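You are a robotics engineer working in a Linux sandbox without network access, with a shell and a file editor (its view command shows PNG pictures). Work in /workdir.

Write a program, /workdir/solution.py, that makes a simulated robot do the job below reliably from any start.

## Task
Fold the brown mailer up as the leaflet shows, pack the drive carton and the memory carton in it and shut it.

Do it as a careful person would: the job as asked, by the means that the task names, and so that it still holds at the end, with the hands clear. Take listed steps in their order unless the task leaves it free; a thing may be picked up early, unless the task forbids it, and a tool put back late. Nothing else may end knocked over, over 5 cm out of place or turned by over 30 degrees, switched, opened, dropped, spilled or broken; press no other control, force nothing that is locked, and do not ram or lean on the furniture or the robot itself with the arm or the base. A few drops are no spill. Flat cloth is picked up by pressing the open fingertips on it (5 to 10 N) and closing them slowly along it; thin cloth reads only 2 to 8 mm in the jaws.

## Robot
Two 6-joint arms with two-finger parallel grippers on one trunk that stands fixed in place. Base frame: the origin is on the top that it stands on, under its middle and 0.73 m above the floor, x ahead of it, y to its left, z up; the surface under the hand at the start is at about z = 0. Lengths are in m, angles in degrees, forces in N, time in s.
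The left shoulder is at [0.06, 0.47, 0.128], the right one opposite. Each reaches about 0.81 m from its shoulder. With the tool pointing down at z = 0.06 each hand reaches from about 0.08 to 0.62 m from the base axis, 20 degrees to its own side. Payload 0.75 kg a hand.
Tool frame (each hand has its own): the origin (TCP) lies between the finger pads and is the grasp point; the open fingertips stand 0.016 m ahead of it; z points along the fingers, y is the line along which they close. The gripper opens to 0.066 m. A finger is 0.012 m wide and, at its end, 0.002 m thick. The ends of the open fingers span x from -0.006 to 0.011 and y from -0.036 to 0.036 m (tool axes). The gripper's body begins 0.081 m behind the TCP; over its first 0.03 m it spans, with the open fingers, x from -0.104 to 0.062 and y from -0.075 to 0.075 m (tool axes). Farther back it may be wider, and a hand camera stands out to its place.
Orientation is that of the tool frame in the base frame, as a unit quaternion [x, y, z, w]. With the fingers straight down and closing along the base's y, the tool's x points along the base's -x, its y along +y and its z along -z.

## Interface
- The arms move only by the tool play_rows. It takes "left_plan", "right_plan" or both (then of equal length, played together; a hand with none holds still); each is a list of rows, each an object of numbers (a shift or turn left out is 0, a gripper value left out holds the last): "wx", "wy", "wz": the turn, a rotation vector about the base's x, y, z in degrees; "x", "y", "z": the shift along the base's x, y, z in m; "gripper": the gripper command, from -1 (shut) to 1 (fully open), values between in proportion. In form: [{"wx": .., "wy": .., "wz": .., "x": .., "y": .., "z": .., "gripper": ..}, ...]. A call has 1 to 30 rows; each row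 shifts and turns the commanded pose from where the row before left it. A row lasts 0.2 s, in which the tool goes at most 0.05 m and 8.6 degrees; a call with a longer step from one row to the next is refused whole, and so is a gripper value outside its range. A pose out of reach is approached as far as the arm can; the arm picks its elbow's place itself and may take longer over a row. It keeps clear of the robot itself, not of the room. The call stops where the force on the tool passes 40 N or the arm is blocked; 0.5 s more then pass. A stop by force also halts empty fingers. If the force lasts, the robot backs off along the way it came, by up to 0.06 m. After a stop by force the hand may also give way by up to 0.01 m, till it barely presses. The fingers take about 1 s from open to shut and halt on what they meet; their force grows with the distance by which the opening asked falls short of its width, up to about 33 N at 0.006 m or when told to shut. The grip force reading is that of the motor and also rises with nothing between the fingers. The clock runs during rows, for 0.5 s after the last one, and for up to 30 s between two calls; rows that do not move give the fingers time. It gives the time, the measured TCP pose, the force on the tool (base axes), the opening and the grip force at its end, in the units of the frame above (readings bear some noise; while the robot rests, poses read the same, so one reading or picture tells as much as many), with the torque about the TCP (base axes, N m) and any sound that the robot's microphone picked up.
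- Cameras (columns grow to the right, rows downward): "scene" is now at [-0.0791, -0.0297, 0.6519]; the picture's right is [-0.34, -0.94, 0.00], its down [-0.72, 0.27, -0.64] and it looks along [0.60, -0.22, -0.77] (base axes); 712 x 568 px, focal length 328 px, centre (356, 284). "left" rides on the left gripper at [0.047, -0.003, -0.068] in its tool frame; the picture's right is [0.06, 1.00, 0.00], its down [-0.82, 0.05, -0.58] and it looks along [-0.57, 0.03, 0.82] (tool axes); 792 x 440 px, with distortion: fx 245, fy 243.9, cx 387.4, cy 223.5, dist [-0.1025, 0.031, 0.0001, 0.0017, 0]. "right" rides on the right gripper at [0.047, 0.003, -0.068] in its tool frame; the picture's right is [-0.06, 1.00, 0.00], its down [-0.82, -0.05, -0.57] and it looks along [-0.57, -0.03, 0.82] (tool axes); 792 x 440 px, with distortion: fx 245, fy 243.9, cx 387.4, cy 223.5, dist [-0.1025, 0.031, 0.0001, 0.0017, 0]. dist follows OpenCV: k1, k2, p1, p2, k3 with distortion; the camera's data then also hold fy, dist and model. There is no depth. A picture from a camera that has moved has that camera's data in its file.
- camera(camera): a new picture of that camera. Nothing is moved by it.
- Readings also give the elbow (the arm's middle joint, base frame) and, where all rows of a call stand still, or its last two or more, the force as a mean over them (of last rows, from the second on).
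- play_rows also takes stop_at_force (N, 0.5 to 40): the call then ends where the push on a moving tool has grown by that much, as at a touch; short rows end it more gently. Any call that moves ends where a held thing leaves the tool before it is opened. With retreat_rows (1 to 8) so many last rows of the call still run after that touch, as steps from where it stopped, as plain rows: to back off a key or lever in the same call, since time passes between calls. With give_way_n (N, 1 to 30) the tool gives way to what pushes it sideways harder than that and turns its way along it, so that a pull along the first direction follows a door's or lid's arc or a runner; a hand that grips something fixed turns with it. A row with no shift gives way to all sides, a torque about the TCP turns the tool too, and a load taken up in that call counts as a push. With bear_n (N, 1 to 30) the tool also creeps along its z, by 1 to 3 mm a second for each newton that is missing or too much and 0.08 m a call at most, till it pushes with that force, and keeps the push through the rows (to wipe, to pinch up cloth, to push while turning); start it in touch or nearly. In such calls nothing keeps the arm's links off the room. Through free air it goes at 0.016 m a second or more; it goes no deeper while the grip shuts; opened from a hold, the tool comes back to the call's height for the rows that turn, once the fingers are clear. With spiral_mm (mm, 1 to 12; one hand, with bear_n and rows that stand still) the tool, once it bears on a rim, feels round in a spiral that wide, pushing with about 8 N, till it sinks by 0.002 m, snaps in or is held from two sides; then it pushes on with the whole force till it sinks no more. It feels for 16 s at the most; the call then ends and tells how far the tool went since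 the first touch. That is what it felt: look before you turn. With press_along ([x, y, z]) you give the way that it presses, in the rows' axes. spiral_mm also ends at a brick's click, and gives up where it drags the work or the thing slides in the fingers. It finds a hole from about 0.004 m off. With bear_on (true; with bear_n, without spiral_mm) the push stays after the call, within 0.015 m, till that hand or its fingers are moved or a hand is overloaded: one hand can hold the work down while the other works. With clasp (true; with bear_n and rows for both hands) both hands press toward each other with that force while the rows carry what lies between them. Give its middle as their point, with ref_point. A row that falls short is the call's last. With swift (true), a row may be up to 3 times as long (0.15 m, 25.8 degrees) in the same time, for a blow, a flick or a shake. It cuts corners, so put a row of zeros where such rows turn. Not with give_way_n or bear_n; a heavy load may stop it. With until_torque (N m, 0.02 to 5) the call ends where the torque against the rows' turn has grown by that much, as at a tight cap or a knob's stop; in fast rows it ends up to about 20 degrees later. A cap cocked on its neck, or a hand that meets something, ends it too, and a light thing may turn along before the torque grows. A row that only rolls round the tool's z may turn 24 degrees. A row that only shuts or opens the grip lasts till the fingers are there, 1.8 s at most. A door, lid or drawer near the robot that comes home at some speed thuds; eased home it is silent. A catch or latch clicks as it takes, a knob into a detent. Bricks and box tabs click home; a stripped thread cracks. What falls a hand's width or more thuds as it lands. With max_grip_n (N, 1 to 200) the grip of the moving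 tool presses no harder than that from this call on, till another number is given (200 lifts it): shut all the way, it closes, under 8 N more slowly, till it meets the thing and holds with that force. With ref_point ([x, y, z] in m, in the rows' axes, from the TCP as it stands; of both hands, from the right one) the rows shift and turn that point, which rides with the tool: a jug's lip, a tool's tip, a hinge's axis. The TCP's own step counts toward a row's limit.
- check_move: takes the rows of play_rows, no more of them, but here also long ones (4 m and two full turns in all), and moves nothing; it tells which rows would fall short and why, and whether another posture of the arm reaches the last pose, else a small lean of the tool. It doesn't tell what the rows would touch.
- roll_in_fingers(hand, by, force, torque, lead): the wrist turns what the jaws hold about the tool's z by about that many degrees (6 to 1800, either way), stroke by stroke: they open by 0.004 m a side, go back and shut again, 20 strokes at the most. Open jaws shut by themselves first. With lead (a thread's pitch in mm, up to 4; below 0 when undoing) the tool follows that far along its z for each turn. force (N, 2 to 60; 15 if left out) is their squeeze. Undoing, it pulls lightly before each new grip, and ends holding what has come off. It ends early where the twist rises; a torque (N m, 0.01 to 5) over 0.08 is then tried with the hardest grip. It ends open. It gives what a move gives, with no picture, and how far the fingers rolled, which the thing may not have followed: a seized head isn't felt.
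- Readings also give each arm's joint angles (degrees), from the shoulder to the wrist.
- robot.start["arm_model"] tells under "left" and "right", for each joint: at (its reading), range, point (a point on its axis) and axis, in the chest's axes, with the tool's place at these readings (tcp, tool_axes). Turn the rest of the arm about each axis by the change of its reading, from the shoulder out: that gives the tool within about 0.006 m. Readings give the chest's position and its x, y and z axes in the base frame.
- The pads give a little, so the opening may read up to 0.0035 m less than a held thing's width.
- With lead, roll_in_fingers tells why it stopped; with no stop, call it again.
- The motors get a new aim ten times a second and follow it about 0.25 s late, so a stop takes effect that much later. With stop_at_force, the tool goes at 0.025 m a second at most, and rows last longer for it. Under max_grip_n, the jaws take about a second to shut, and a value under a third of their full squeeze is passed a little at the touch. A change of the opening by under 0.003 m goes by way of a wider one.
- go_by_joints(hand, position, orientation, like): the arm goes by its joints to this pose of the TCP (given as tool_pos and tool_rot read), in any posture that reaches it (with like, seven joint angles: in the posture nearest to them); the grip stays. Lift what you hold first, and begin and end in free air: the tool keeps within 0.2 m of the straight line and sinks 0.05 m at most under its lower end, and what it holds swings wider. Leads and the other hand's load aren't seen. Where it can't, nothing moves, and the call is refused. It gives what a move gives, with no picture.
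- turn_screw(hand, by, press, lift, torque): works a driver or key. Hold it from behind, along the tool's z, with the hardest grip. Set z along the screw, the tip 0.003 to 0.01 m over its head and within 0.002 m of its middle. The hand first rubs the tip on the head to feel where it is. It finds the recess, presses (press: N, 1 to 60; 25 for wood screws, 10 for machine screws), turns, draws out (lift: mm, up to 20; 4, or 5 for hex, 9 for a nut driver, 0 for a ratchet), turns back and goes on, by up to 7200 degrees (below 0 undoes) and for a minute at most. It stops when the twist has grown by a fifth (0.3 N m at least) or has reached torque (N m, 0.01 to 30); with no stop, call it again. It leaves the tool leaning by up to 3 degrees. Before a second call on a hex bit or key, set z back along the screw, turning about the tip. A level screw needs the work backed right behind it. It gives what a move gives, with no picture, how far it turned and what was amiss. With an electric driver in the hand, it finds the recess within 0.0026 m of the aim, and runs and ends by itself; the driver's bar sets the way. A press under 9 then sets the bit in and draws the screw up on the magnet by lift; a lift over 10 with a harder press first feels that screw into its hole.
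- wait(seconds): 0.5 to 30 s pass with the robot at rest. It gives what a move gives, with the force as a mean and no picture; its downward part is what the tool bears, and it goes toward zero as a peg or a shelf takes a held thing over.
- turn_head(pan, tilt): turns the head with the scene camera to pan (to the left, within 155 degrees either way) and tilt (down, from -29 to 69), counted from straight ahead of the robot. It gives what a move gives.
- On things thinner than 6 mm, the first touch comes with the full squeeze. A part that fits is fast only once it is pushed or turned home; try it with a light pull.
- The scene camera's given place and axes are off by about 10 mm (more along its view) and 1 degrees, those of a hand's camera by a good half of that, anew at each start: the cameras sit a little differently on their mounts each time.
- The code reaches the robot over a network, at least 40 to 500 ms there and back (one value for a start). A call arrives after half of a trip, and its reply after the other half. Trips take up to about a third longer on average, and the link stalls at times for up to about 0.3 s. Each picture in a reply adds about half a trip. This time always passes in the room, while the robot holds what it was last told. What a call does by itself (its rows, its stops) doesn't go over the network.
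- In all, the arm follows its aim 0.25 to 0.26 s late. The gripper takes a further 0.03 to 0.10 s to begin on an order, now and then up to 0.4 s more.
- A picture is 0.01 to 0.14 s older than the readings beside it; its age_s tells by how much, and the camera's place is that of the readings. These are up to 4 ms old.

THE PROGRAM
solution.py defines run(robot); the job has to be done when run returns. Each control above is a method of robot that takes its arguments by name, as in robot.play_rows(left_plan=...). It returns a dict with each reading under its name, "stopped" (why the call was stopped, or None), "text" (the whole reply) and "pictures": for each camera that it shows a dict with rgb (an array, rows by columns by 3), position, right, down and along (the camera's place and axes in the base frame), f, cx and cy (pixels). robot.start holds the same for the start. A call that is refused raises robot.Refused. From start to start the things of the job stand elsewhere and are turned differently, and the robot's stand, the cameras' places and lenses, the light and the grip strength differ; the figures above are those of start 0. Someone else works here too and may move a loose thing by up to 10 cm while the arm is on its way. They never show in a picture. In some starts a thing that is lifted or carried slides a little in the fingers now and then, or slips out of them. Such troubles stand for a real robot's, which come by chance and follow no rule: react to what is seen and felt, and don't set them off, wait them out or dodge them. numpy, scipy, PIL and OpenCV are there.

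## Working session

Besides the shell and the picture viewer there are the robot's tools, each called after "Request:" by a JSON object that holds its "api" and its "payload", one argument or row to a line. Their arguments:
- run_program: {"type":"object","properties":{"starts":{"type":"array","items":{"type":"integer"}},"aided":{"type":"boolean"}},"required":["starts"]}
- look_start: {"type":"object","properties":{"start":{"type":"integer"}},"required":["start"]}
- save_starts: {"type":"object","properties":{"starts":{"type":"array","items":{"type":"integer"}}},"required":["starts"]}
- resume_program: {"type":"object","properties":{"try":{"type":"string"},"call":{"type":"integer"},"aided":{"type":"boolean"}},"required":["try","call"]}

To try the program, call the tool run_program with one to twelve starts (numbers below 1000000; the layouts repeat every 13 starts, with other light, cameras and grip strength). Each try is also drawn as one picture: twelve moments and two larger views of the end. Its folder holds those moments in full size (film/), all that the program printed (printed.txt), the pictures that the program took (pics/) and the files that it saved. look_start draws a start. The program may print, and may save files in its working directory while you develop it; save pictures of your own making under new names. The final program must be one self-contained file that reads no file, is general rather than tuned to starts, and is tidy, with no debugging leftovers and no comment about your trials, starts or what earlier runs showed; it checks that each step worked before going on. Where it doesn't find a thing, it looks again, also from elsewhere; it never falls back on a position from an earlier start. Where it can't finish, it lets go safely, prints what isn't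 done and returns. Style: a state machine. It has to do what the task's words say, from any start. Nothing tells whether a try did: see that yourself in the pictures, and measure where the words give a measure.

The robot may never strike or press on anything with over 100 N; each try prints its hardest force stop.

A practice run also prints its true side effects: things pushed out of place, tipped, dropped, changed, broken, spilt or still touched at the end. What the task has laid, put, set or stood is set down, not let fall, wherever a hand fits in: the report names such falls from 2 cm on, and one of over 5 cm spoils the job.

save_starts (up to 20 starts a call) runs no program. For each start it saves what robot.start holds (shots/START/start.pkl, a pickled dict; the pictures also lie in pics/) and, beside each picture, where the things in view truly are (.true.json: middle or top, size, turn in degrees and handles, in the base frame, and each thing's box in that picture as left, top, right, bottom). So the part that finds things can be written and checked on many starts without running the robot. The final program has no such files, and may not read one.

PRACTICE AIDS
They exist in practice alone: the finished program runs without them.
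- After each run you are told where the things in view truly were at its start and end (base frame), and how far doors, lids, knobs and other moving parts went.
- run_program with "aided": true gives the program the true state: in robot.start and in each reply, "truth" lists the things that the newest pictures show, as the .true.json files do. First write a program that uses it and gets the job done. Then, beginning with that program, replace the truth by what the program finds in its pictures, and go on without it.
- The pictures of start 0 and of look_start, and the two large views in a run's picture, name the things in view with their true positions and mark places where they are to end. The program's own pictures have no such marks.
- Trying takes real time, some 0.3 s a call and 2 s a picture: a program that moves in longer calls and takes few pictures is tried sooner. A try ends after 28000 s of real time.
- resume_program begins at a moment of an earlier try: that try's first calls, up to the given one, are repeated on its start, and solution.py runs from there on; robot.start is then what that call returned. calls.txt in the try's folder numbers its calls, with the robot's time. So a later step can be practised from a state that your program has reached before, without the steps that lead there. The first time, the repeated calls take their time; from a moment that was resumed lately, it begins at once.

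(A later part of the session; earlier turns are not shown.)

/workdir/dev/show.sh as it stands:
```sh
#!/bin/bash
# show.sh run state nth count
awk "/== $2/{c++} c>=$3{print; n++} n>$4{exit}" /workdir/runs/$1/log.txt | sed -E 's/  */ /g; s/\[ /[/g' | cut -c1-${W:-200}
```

```bash
cd /workdir; W=210 dev/show.sh 098_start55 lay_back 1 75
```

```text
100 == lay_back clock 296
101 mv lay_back+3 L[110 46 100] e[0 1 -3] r[0 1 0] F[12 -11 -1] o2.3/21
102 mv lay_back+4 L[38 44 80] e[0 1 0] r[0 0 0] F[4 -4 3] o2.3/21
103 mv lay_back+5 L[53 44 11] e[6 0 -1] r[0 -1 0] F[11 -1 0] o1.6/21
104 look lay_back+6 fit 1.18 (424 63 y3.7 t91 l-0 r0) err [1 -1 0] [0 2 0] F=74/75 B=93/92 r.S=-4/0
105 mv lay_back+8 L[63 44 17] e[10 0 -2] r[0 -1 1] F[13 0 0] o2.0/21
106 mv lay_back+9 L[64 43 -9] e[11 -1 -4] r[1 -1 1] F[-2 3 2] o2.0/21
107 mv lay_back+9 L[63 43 13] e[17 -1 -3] r[0 -2 1] F[16 -3 1] o2.0/21
108 look lay_back+9 fit 1.22 (425 63 y3.9 t79 l1 r0) err [0 0 0] [0 0 0] F=83/83 B=79/78 r.S=-1/0
109 mv lay_back+9 L[62 43 22] e[18 -1 0] r[0 -2 1] F[7 -8 1] o1.9/21
110 mv lay_back+9 L[62 43 16] e[24 -1 -2] r[0 -3 2] F[22 1 2] o2.0/21
111 look lay_back+9 fit 1.21 (425 63 y3.9 t80 l0 r0) err [0 0 0] [0 0 0]
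111 == raise_side clock 323
114 mv raise_side+9 R[35 -201 -24] e[0 -1 1] F[3 10 -20] o0.0
115 mv raise_side+11 R[43 -107 85] e[6 0 -1] F[-3 -12 12] o0.0
116 mv raise_side+13 R[31 -175 73] e[-4 0 3] F[0 10 -13] o0.0
117 look raise_side+14 fit 1.18 (425 62 y3.8 t80 l0 r0) err [0 -1 0] [0 0 0] r.S=45/46
117 == roll_inner clock 339
119 mv roll_inner+6 R[-5 -192 43] e[-3 0 1] F[3 2 -1] o50.2
120 mv roll_inner+10 R[-2 -121 74] e[-1 0 -1] F[5 -11 7] o49.8
121 mv roll_inner+12 L[55 45 38] e[25 -1 -1] r[0 -3 2] F[24 -4 -1] o2.5/21
122 look roll_inner+12 fit 1.22 (426 64 y4.8 t91 l0 r1) err [0 0 0] [0 0 -1] B=91/90 r.fe=90/90 r.be=90/90 r.S=89/89
123 mv roll_inner+13 R[-7 -77 61] e[-2 0 2] F[6 -17 7] o50.2
124 look roll_inner+14 fit 1.20 (426 64 y4.7 t90 l0 r1) err [0 0 -1] [0 1 -1] r.top=73/67 r.in=10/17
125 mv roll_inner+15 R[-11 -81 32] e[1 1 2] F[10 -22 13] o29.9
126 look roll_inner+16 fit 1.19 (430 69 y7.2 t90 l0 r-0) err [1 -2 0] [-1 0 0] l.S=-5/0 r.top=98/79 r.in=28/39
130 mv roll_inner+17 R[-19 -86 13] e[-1 3 1] F[-8 23 -1] o24.7
131 mv roll_inner+18 R[-19 -97 26] e[-1 -2 -6] F[-9 16 -5] o14.3
132 look roll_inner+19 fit 1.17 (428 66 y9.1 t91 l0 r-0) err [0 -1 -1] [-1 0 0] l.fe=38/45 r.top=73/78 r.in=100/100
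133 mv seat_tabs+3 R[-18 -94 27] e[-1 -5 -5] F[-2 16 -4] o8.6/21
134 mv seat_tabs+4 R[-18 -94 27] e[-1 -5 -5] F[-1 13 -4] o9.0/11
135 mv seat_tabs+6 R[-18 -98 28] e[0 1 -1] F[2 -7 11] o19.8
136 mv seat_tabs+8 R[-20 -101 19] e[-2 -7 -9] F[-8 19 -6] o21.6
136 == hand_over clock 398
140 mv hand_over+2 R[-12 -96 16] e[-2 -1 2] F[4 3 -2] o23.9
141 mv hand_over+3 R[-15 -95 19] e[-5 0 5] F[4 -6 3] o8.4/21
142 mv hand_over+5 L[38 49 23] e[2 0 1] r[0 -1 0] F[7 -4 0] o51.0
143 mv hand_over+6 L[45 96 87] e[-3 3 -3] r[1 1 0] F[-10 -11 0] o50.1
144 mv hand_over+7 L[134 237 46] e[3 -1 -1] r[0 -1 0] F[-7 8 7] o50.1
145 look hand_over+9 fit 1.21 (425 68 y10.6 t90 l1 r0) err [1 0 -1] [0 1 0] F=83/83 r.in=110/100
146 mv hand_over+11 R[-40 -133 92] e[8 3 -4] r[0 -1 -1] F[8 -10 13] o8.4/21
147 look hand_over+12 fit 1.29 (320 3 y-0.2 t1 l1 r-0) err [0 0 1] [0 -1 0] B=83/84
147 == fold_ears clock 424
148 mv push_ear+12 L[-96 128 39] e[1 0 0] F[-7 11 5] o0.2
149 mv push_ear+14 L[-45 63 37] e[-2 0 -3] F[-2 3 4] o0.2
150 mv push_ear+15 L[-30 170 47] e[-5 0 -3] F[11 -6 -6] o0.2
151 mv push_ear+12 L[86 128 39] e[2 0 1] F[-10 8 4] o0.2
152 mv push_ear+14 L[42 62 41] e[-2 0 0] F[-12 10 2] o0.2
153 mv push_ear+15 L[23 169 49] e[-2 -1 -1] F[11 -8 -6] o0.2
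154 mv fold_ears+7 L[1 207 75] e[1 2 0] F[12 -10 0] o66.0
156 look fold_ears+8 fit 1.23 (318 4 y-0.0 t0 l1 r-0) err [0 2 1] [0 0 0] l.fe=80/78 l.S=-0/0
157 mv fold_ears+12 L[41 247 122] e[1 -3 2] F[0 -1 -9] o0.0
157 == lay_back clock 459
158 mv lay_back+11 R[13 -98 45] e[-2 4 9] r[1 -1 1] F[-1 5 14] o8.4/21
159 look lay_back+12 fit 0.85 (403 -2 y-1.8 t78 l1 r-1) err [-1 2 -1] [-1 -19 1] B=83/91
159 == raise_side clock 464
161 mv raise_side+9 L[36 199 -27] e[1 -1 -2] F[-4 6 13] o0.0
162 mv raise_side+11 L[39 107 83] e[2 0 -3] F[-3 11 8] o0.0
163 mv raise_side+13 L[33 174 72] e[-2 -1 2] F[0 -8 -12] o0.0
164 look raise_side+14 fit 1.03 (385 3 y2.6 t71 l0 r-0) err [-3 3 4] [0 -13 2] B=83/89 l.be=83/87 l.S=45/48
164 == roll_inner clock 478
165 mv roll_inner+6 L[2 191 43] e[1 -1 0] F[1 11 5] o49.4
166 mv roll_inner+10 L[2 120 85] e[1 -1 1] F[4 12 1] o49.4
167 mv roll_inner+12 R[-20 -96 29] e[11 3 6] r[1 -1 0] F[15 1 7] o8.2/21
168 look roll_inner+12 fit 1.29 (379 -1 y-0.1 t76 l2 r1) err [1 1 1] [0 1 0] B=83/79 l.fe=89/90 l.be=89/90 l.S=89/89
169 !! roll_inner+12 stopped in row 5 (right hand): the force on the tool passed its limit at 40 N [] [0. 3. 0.3] [-1.5 4.4 4.3]
170 mv roll_inner+12 R[-7 -93 25] e[21 4 5] r[0 0 -1] F[27 -12 10] o8.2/21
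171 look roll_inner+12 fit 1.18 (385 -4 y-1.5 t87 l5 r0) err [-6 -1 -4] [-1 3 0]
172 !! roll_inner+12 stopped in row 3 (right hand): the force on the tool passed its limit at 40 N [] [-0.1 4.4 -0.5] [-2.4 1.4 5.5]
173 !! roll_inner+12 stopped in row 6 (right hand): the force on the tool passed its limit at 40 N [] [-0.8 0.2 2.9] [-3.4 -3. 7.5]
174 !! roll_inner+12 stopped in row 7 (right hand): the force on the tool passed its limit at 40 N [] [-0.5 0.7 2.9] [-0.3 -1. 5.9]
PRINT roll_inner: a hand does not get where it should: stopped in row 7 (right hand): the force on the tool passed its limit at 40 N
174 == recover clock 515
175 mv withdraw+7 L[105 160 131] e[8 -3 4] F[-9 -2 -1] o49.4
176 mv withdraw+8 L[118 288 58] e[-1 0 -3] F[-8 5 9] o49.4
177 look recover+14 fit 1.00 (388 -2 y-2.2 t90 l12 r-0) err [-10 3 -6] [-1 4 2] F=83/78 Lid=7/4 l.be=83/90 l.top=1/40 l.in=1/50
```

```bash
cd /workdir; for d in runs/09[3578]_*; do echo -n "$(basename $d | sed 's/_start/ /') "; (grep -m1 "mv hand_over+11" $d/log.txt | grep -oE "e\[[^]]*\]|o[0-9./]+"; grep -m1 "look hand_over+12" $d/log.txt | grep -oE " t-?[0-9]+ l-?[0-9]+";  grep -m1 "mv lay_back+11" $d/log.txt | grep -oE "e\[[^]]*\]|F\[[^]]*\]"; grep -m1 "look lay_back+12" $d/log.txt | sed 's/.*fit//; s/B=.*//'; awk '/== hand_over/{f=1} f&&/look roll_inner\+12/{print}' $d/log.txt | grep -oE " t[0-9]+" ) | tr '\n' ' ' | sed -E 's/  */ /g; s/\[ /[/g'; echo; done
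```

```text
093 13 e[7 4 -2] o8.3/33 t0 l2 e[0 2 9] F[1 3 8] 1.25 (402 0 y1.6 t86 l0 r-0) err [1 1 -1] [0 1 0] t89 
093 14 e[6 2 -2] o8.3/22 t-0 l0 e[-1 4 8] F[-1 5 11] 1.18 (395 2 y0.1 t79 l-0 r0) err [0 1 0] [0 0 0] t90 
093 15 e[6 1 0] o8.2/33 t1 l1 e[-1 1 8] F[2 3 8] 1.24 (400 -1 y0.6 t84 l0 r-0) err [1 0 -1] [0 1 0] t90 
093 17 e[4 4 0] o8.1/33 t0 l1 e[-1 1 5] F[0 1 8] 1.19 (401 -3 y0.0 t86 l-0 r0) err [0 0 -1] [0 0 0] t90 
093 19 e[9 5 -4] o8.2/33 t2 l2 e[0 3 10] F[2 1 6] 1.19 (401 -4 y-0.0 t85 l-0 r0) err [0 0 2] [0 0 0] t90 
093 20 e[9 5 -3] o8.1/31 t1 l2 e[0 4 9] F[0 -2 5] 1.21 (401 -0 y1.3 t88 l-1 r0) err [0 1 -1] [0 1 0] t90 
093 21 e[7 2 1] o8.4/23 t0 l1 e[0 0 7] F[1 -1 4] 1.25 (400 1 y2.2 t84 l0 r0) err [0 0 -2] [1 2 -1] t89 
093 22 e[3 2 -2] o8.5/21 t-0 l1 e[0 3 11] F[-2 1 12] 1.26 (389 1 y0.7 t79 l-1 r0) err [0 0 0] [0 0 0] t88 
093 25 e[4 -2 -6] o8.4/31 t2 l1 e[1 3 10] F[0 2 9] 1.23 (396 7 y1.8 t84 l-1 r0) err [-1 0 1] [0 0 0] t90 
093 29 e[7 3 0] o8.2/32 t0 l1 e[-1 -1 6] F[1 4 6] 1.15 (399 -3 y0.8 t85 l-0 r0) err [-1 0 1] [0 0 0] t89 
095 28 e[6 1 0] o8.2/33 t1 l1 e[0 0 6] F[0 2 6] 1.19 (399 0 y1.1 t85 l-0 r-0) err [1 0 -2] [0 1 0] t90 
095 31 e[6 0 -5] o8.3/30 t0 l1 e[0 3 9] F[-3 -1 13] 1.02 (393 1 y-0.8 t75 l0 r-0) err [-1 0 0] [-1 -12 0] t88 
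095 32 e[7 0 -3] o8.5/23 t1 l1 e[-1 1 9] F[-2 0 11] 1.19 (391 -1 y0.0 t74 l-0 r0) err [0 -1 1] [0 -2 0] t90 
095 33 e[9 4 -3] o8.2/24 t1 l2 e[0 0 9] F[0 1 8] 1.25 (401 -2 y0.5 t86 l-0 r0) err [0 1 0] [0 0 0] t89 
095 36 e[10 0 -5] o8.5/34 t2 l3 e[3 -2 9] F[2 4 5] 1.22 (405 -1 y0.8 t86 l-0 r0) err [-1 0 1] [0 0 0] t90 
095 37 e[11 7 -4] o8.2/31 t1 l2 e[1 5 11] F[2 3 7] 1.19 (405 -3 y-0.3 t85 l0 r0) err [1 1 0] [0 1 0] t90 
095 38 e[8 2 -3] o8.3/24 t1 l2 e[0 0 9] F[0 1 9] 1.18 (400 -1 y0.7 t84 l-0 r0) err [0 -1 1] [0 0 0] t90 
095 39 e[6 2 -5] o7.9/33 t2 l2 e[0 4 12] F[0 2 10] 1.26 (399 5 y1.8 t85 l-0 r-0) err [0 1 -1] [1 0 0] t89 
095 40 e[5 0 -1] o8.1/33 t-0 l1 e[-1 -1 6] F[1 2 6] 1.26 (398 2 y1.9 t85 l-0 r0) err [1 0 1] [0 1 0] t89 
095 41 e[8 4 -2] o8.1/33 t2 l1 e[0 1 8] F[1 2 7] 1.17 (401 -1 y1.0 t83 l0 r-0) err [1 1 -2] [0 2 0] t90 
097 42 e[5 0 -4] o8.1/34 t1 l1 e[1 2 9] F[2 3 8] 1.22 (399 2 y0.9 t82 l0 r-1) err [1 2 -2] [0 2 1] t89 
097 43 e[8 3 -2] o7.9/34 t2 l2 e[-1 1 9] F[0 -1 8] 1.24 (401 -1 y1.0 t86 l-0 r-0) err [0 1 0] [0 0 0] t89 
097 44 e[10 0 -5] o8.4/28 t1 l1 e[-1 2 11] F[-1 2 13] 1.12 (393 2 y0.2 t74 l-0 r0) err [0 0 1] [0 0 0] t90 
097 45 e[6 -1 -1] o8.3/33 t0 l0 e[-2 -1 7] F[-1 0 9] 1.21 (393 -1 y0.2 t78 l-1 r0) err [-1 -1 1] [0 -1 0] t90 
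097 47 e[8 4 -3] o8.2/33 t2 l2 e[-1 3 7] F[2 4 6] 1.10 (398 3 y1.9 t84 l-0 r-1) err [-1 1 -2] [1 2 0] l.S=5/0 t88 
097 54 e[7 1 -3] o8.1/29 t2 l1 e[1 3 10] F[0 2 6] 1.13 (400 2 y1.5 t84 l-0 r-0) err [1 0 0] [0 1 0] t89 
098 46 e[8 2 -2] o8.2/29 t0 l1 e[0 1 10] F[0 2 7] 1.23 (402 0 y1.1 t86 l-0 r-0) err [0 1 -1] [0 0 0] t90 
098 48 e[5 2 -3] o8.3/26 t0 l1 e[0 4 11] F[-1 1 12] 1.19 (395 2 y0.0 t82 l-1 r0) err [0 0 0] [0 1 0] t89 
098 49 e[7 1 -1] o8.2/33 t1 l1 e[1 2 9] F[2 3 7] 1.15 (402 3 y1.2 t86 l-0 r-0) err [0 1 0] [0 0 0] t90 
098 50 e[4 9 -3] o8.0/25 t0 l0 e[-3 9 9] F[-2 5 15] 1.19 (386 -2 y-0.5 t72 l-0 r0) err [-1 1 2] [0 -2 0] t87 t88 
098 51 e[7 3 -2] o8.3/33 t1 l2 e[1 0 7] F[2 1 5] 1.24 (400 1 y2.8 t85 l-1 r-0) err [-1 0 1] [1 1 0] t90 
098 52 e[4 4 -1] o8.3/31 t0 l1 e[-1 3 6] F[-1 -2 9] 1.13 (397 1 y1.6 t84 l0 r-0) err [0 0 -1] [0 0 0] t90 
098 53 e[5 1 -2] o8.2/32 t0 l1 e[0 2 8] F[2 3 8] 1.21 (398 3 y1.6 t85 l-1 r-0) err [0 1 0] [0 0 0] t88 
098 55 e[8 3 -4] o8.4/21 t1 l1 e[-2 4 9] F[-1 5 14] 0.85 (403 -2 y-1.8 t78 l1 r-1) err [-1 2 -1] [-1 -19 1] t76 t87 t89 t87 t91 t89 t90 t87 
098 56 e[8 3 1] o8.5/29 t1 l1 e[-2 -3 5] F[2 0 6] 1.19 (400 -3 y0.6 t84 l-0 r0) err [-1 1 0] [0 1 0] t90 
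098 67 e[7 -1 -3] o8.4/23 t2 l1 e[1 0 8] F[2 3 5] 1.23 (399 1 y1.4 t83 l-0 r0) err [1 -1 0] [0 1 0] t89 
```

View /workdir/runs/098_start53/film.png

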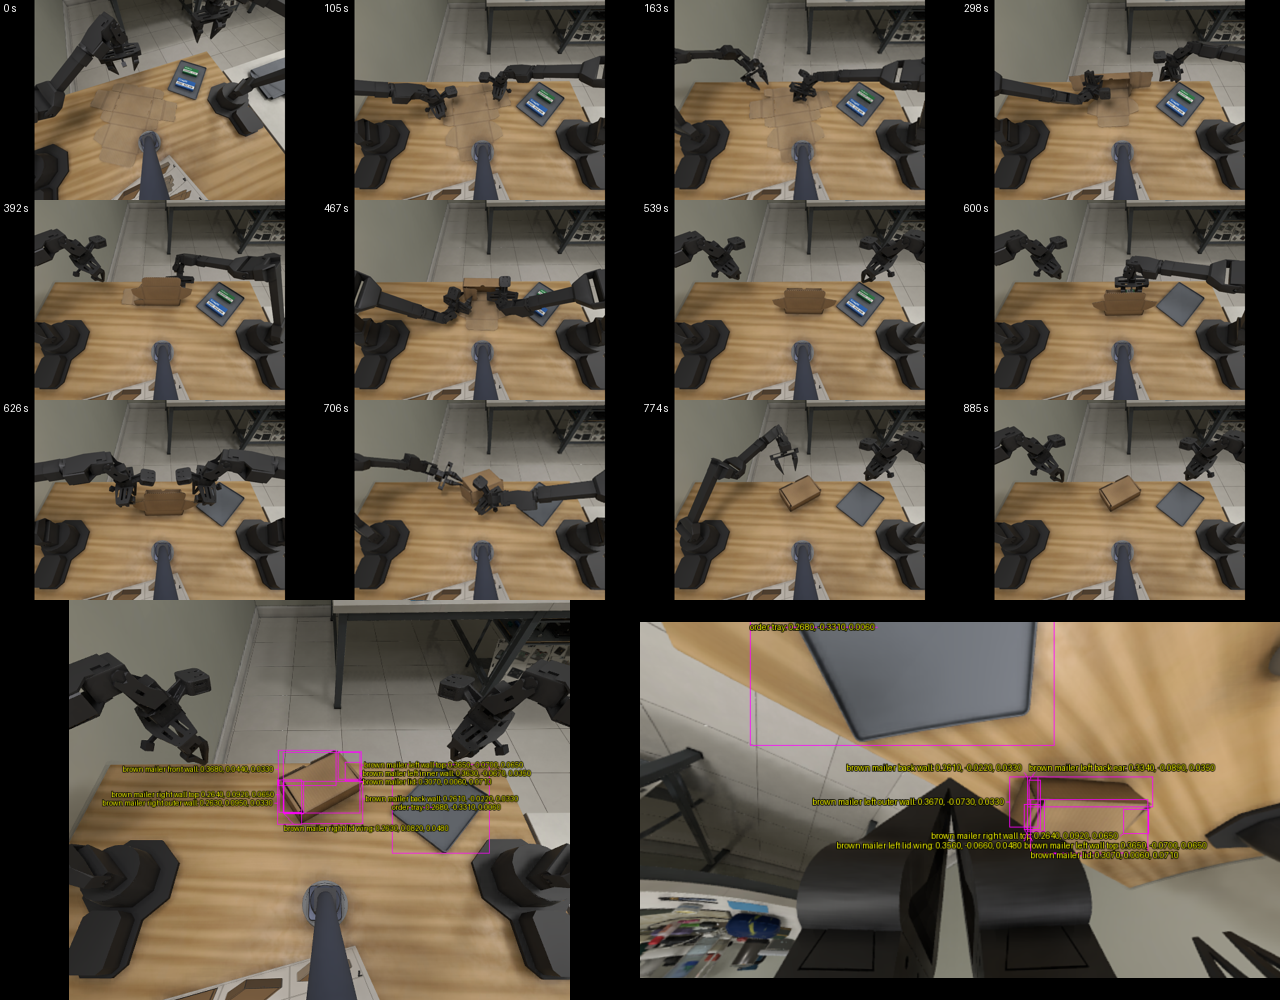

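```bash
cd /workdir; ls; wc -l src/*.py; cat src/core.py
```

```text
__pycache__
dev
log.txt
pics
runs
shots
solution.py
src
start0
   106 src/blank.py
   262 src/core.py
   121 src/dev.py
   790 src/job.py
   380 src/see.py
   185 src/stage.py
   155 src/stage_old.py
  1999 total
"""Folds a flat mailer into a box, packs two cartons in it and shuts it, with two arms."""
import re
from collections import Counter, namedtuple
from functools import lru_cache
from itertools import dropwhile, product

import cv2
import numpy as np
from scipy.fft import fft2, ifft2, next_fast_len
from scipy.ndimage import map_coordinates
from scipy.optimize import least_squares
from scipy.spatial.transform import Rotation

HANDS = ("left", "right")
X, Y, Z = np.eye(3)


class Failed(Exception):
    """A step did not do what it should."""


# ---------------------------------------------------------------- poses (4 x 4 matrices)

def spin(vector):
    """Rotation matrix of a rotation vector in radians."""
    return cv2.Rodrigues(np.asarray(vector, float))[0]


def spin_of(matrix):
    return Rotation.from_matrix(matrix).as_rotvec()


def pose(position=(0, 0, 0), rotation=np.eye(3)):
    result = np.eye(4)
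    result[:3, :3], result[:3, 3] = rotation, position
    return result


def turn(axis, degrees, point=(0, 0, 0)):
    """Turn about an axis through a point."""
    rotation = spin(np.radians(degrees) * np.asarray(axis, float))
    return pose(point - rotation @ point, rotation)


def apply(frame, points):
    return np.asarray(points, float) @ frame[:3, :3].T + frame[:3, 3]


def yaw_of(frame):
    return np.degrees(np.arctan2(frame[1, 0], frame[0, 0]))


def on_table(x, y, yaw):
    return pose((x, y, 0)) @ turn(Z, yaw)


def cos_sin(degrees):
    return np.cos(np.radians(degrees)), np.sin(np.radians(degrees))


def pointing(heading, dip, roll=0):
    """Hand turned to a heading and dipped below level; without roll its jaws close level."""
    level = np.array([[0, 0, 1], [0, 1, 0], [-1, 0, 0]])
    return (turn(Z, heading) @ turn(Y, dip) @ turn(X, roll))[:3, :3] @ level


def between(a, b, share, point):
    """Pose on the way from a to b, along which the given tool point runs straight."""
    rotation = spin(share * spin_of(b[:3, :3] @ a[:3, :3].T)) @ a[:3, :3]
    return pose(apply(a, point) * (1 - share) + apply(b, point) * share - rotation @ point, rotation)


# ---------------------------------------------------------------- arms

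TIP = np.array([0.003, 0, 0.016])
OPEN = 0.066


def jaws(opening):
    """The gripper command for an opening."""
    return float(np.clip(2 * opening / OPEN - 1, -1, 1))


class Arm:
    """Kinematics of one arm, with the errors of its readings and the lag of its soft joints."""
    JOINTS = [0, 1, 3, 4, 5, 6]
    FRICTION = np.radians([0.15, 0.8, 0.65, 0.25, 0.3, 0.15])

    def __init__(self, hand, start):
        model, self.hand = start["arm_model"][hand], hand
        chest = pose(start["chest position"], np.transpose(start["chest axes"]))
        axes = np.array(model["axis"], float)[self.JOINTS] @ chest[:3, :3].T
        self.axes = axes / np.linalg.norm(axes, axis=1)[:, None]
        self.points = apply(chest, np.array(model["point"])[self.JOINTS])
        self.zero = np.radians(model["at"])[self.JOINTS]
        self.range = np.radians(np.add(model["range"], [1, -1]))[self.JOINTS]
        self.rest = chest @ pose(model["tcp"], Rotation.from_matrix(np.transpose(model["tool_axes"])).as_matrix())
        self.offset = np.zeros(6)       # true joint angles less the read ones
        self.lag = np.zeros(6)          # read joint angles less the commanded ones, friction aside
        self.sense = np.zeros(6)        # the way each joint last turned
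        self.read(start)
        self.command = self.reading
        self.aim = self.joints

    def chain(self, joints):
        """Tool pose and Jacobian."""
        frame, axes, points = np.eye(4), [], []
        for axis, point, angle in zip(self.axes, self.points, joints - self.zero):
            axes.append(frame[:3, :3] @ axis)
            points.append(apply(frame, point))
            frame = frame @ turn(axis, np.degrees(angle), point)
        frame = frame @ self.rest
        return frame, np.c_[np.cross(axes, frame[:3, 3] - points), axes].T

    def solve(self, goal, joints):
        """Joint angles near the given ones that bring the tool to the goal."""
        for _ in range(30):
            frame, jacobian = self.chain(joints)
            error = np.r_[goal[:3, 3] - frame[:3, 3], spin_of(goal[:3, :3] @ frame[:3, :3].T)]
            if np.abs(error).max() < 2e-5:
                break
            step = np.linalg.solve(jacobian.T @ jacobian + 1e-5 * np.eye(6), jacobian.T @ error)
            joints = np.clip(joints + step / max(1, np.abs(step).max() / 0.4), *self.range.T)
        return joints

    def read(self, reply):
        hand = self.hand
        self.reading = pose(reply[hand + "_tool_pos"], Rotation.from_quat(reply[hand + "_tool_rot"]).as_matrix())
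        self.read_joints = self.solve(self.reading, np.radians(reply[hand + "_joint angles"])[self.JOINTS])
        self.opening = reply[hand + "_opening"]
        self.force = np.array(reply[hand + "_wrist_force"])

    @property
    def joints(self):
        return self.read_joints + self.offset

    @property
    def tool(self):
        return self.chain(self.joints)[0]

    @property
    def goal(self):
        return self.chain(self.aim)[0]

    def swing_to(self, goal):
        """The most that one of the big joints has to turn, in degrees: their drag reads as a force on the tool."""
        return np.degrees(np.abs(self.solve(goal, self.aim) - self.aim)[:3].max())

    def learn_lag(self):
        """Take the present shortfall of a free hand as the lag to be made up for."""
        commanded = self.solve(self.command, self.read_joints)
        self.lag = self.read_joints - commanded + self.FRICTION * self.sense
        self.aim = self.joints

    def row_to(self, goal, haste):
        """The next row of a plan: it leads the goal by the lag and the friction."""
        joints = self.solve(goal, self.aim)
        self.sense = np.clip(self.sense + np.clip((joints - self.aim) / np.radians(0.12), -haste, haste), -1, 1)
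        self.aim = joints
        command = self.chain(np.clip(joints - self.offset - self.lag + self.FRICTION * self.sense, *self.range.T))[0]
        shift = command[:3, 3] - self.command[:3, 3]
        twist = np.degrees(spin_of(command[:3, :3] @ self.command[:3, :3].T))
        shift /= max(1, np.linalg.norm(shift) / 0.049)
        twist /= max(1, np.linalg.norm(twist) / 8.5)
        self.command = pose(self.command[:3, 3] + shift, spin(np.radians(twist)) @ self.command[:3, :3])
        return dict(zip(("x", "y", "z", "wx", "wy", "wz"), map(float, np.r_[shift, twist])))


class Rig:
    """Both arms, moved in true coordinates."""

    def __init__(self, robot):
        self.robot = robot
        self.arms = {hand: Arm(hand, robot.start) for hand in HANDS}
        self.clicks = 0
        self.touching = set()

    def settle(self):
        """Commands each hand to where it is read, so that the commanded poses are known."""
        for hand, arm in self.arms.items():
            self.call("go_by_joints", hand=hand, position=arm.command[:3, 3].tolist(),
                      orientation=Rotation.from_matrix(arm.command[:3, :3]).as_quat().tolist(),
                      like=np.insert(np.degrees(arm.read_joints), 2, 0).tolist())

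    def call(self, name, **arguments):
        reply = getattr(self.robot, name)(**arguments)
        if "left_tool_pos" in reply:
            self.clicks += " ".join(re.findall(r"heard:.*", reply["text"])).count("click")
            for arm in self.arms.values():
                arm.read(reply)
        return reply

    def plan(self, paths, speed, grip, hold):
        """Rows that lead the hands through their poses in step, and the pose that each row is bound for."""
        last = {hand: self.arms[hand].goal for hand in paths}
        plans, bound = {hand: [] for hand in {*paths, *grip}}, []
        opening = {hand: self.arms[hand].opening for hand in grip}
        for index in range(max(map(len, paths.values()), default=0)):
            goals = {hand: path[min(index, len(path) - 1)] for hand, path in paths.items()}
            shift = max(np.linalg.norm(apply(goals[hand], TIP) - apply(last[hand], TIP)) for hand in paths)
            twist = max(np.linalg.norm(spin_of(goals[hand][:3, :3] @ last[hand][:3, :3].T)) for hand in paths)
            swing = max(self.arms[hand].swing_to(goals[hand]) for hand in paths)
            count = int(max(shift / (0.2 * speed), np.degrees(twist) / min(6.5, 2 + 40 * speed), swing / (2 + 12 * speed))) + 1
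            for step in range(1, count + 1):
                bound.append(index)
                for hand in paths:
                    goal = between(last[hand], goals[hand], step / count, TIP)
                    plans[hand].append(self.arms[hand].row_to(goal, haste=40 * speed))
                    if isinstance(grip.get(hand), list):
                        opening[hand] += (grip[hand][min(index, len(grip[hand]) - 1)] - opening[hand]) / (count + 1 - step)
                        plans[hand][-1]["gripper"] = jaws(opening[hand])
            last = goals
        bound += [bound[-1] if bound else 0] * max(hold, not bound)
        for hand, plan in plans.items():
            plan += [{"x": 0.0} for _ in range(len(bound) - len(plan))]
            if hand in grip and not isinstance(grip[hand], list):
                plan[0]["gripper"] = jaws(grip[hand])
        return plans, bound

    def move(self, paths, speed=0.15, grip=None, free=True, hold=0, again=14, **options):
        """Leads the hands through their lists of poses, and goes on after a stop, a few times. A hand that was
        held up goes on more slowly and a little higher; one that met something at its goal stays there."""
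        grip = grip or {}
        paths = {hand: list(path) if isinstance(path, list) else [path] for hand, path in paths.items()}
        for hand in paths:
            if free is True or hand in (free or ()):
                self.arms[hand].learn_lag()
        plans, bound = self.plan(paths, speed, grip, hold)
        for first in range(0, len(bound), 30):
            rows = {hand + "_plan": plan[first:first + 30] for hand, plan in plans.items()}
            reply = self.call("play_rows", **rows, **options)
            stopped = reply["stopped"] or "".join(re.findall(r".* hand out of reach.*", reply["text"]))
            if not stopped:
                continue
            waiting = {hand: [arm.goal] for hand, arm in self.arms.items() if hand not in paths}
            for arm in self.arms.values():
                arm.command, arm.aim = arm.reading, arm.joints
            row = re.search(r"row (\d+)", stopped)
            pressed = {hand for hand in HANDS if f"{hand} hand" in stopped and "held thing" not in stopped}
            again -= 5 if pressed else 1
            if again < 0 or not row:
                raise Failed("a hand does not get where it should: " + stopped.split(" (the readings")[0])
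            index = bound[min(first + int(row[1]), len(bound)) - 1]
            paths = {**waiting, **{hand: path[min(index, len(path) - 1):] for hand, path in paths.items()}}
            self.touching = {hand for hand in pressed if len(paths[hand]) == 1 and self.miss(hand, paths[hand][0]) < 0.016}
            for hand in pressed:
                paths[hand] = [self.arms[hand].goal] if hand in self.touching else [pose(0.003 * Z) @ goal for goal in paths[hand]]
            grip = {hand: value[min(index, len(value) - 1):] if isinstance(value, list) else value for hand, value in grip.items()}
            return self.move(paths, speed * (0.7 if pressed else 1), grip, False, hold, again, **options)

    def miss(self, hand, goal):
        return np.linalg.norm(apply(goal, TIP) - apply(self.arms[hand].tool, TIP))

    def place(self, paths, tolerance=0.0015, **options):
        """Moves free hands, then corrects them until they stand where they should or touch something."""
        self.touching = set()
        self.move(paths, **options)
        goals = {hand: path[-1] if isinstance(path, list) else path for hand, path in paths.items()}
        for _ in range(3):
            goals = {hand: goal for hand, goal in goals.items() if hand not in self.touching and self.miss(hand, goal) > tolerance}
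            if goals:
                self.move(goals)
```

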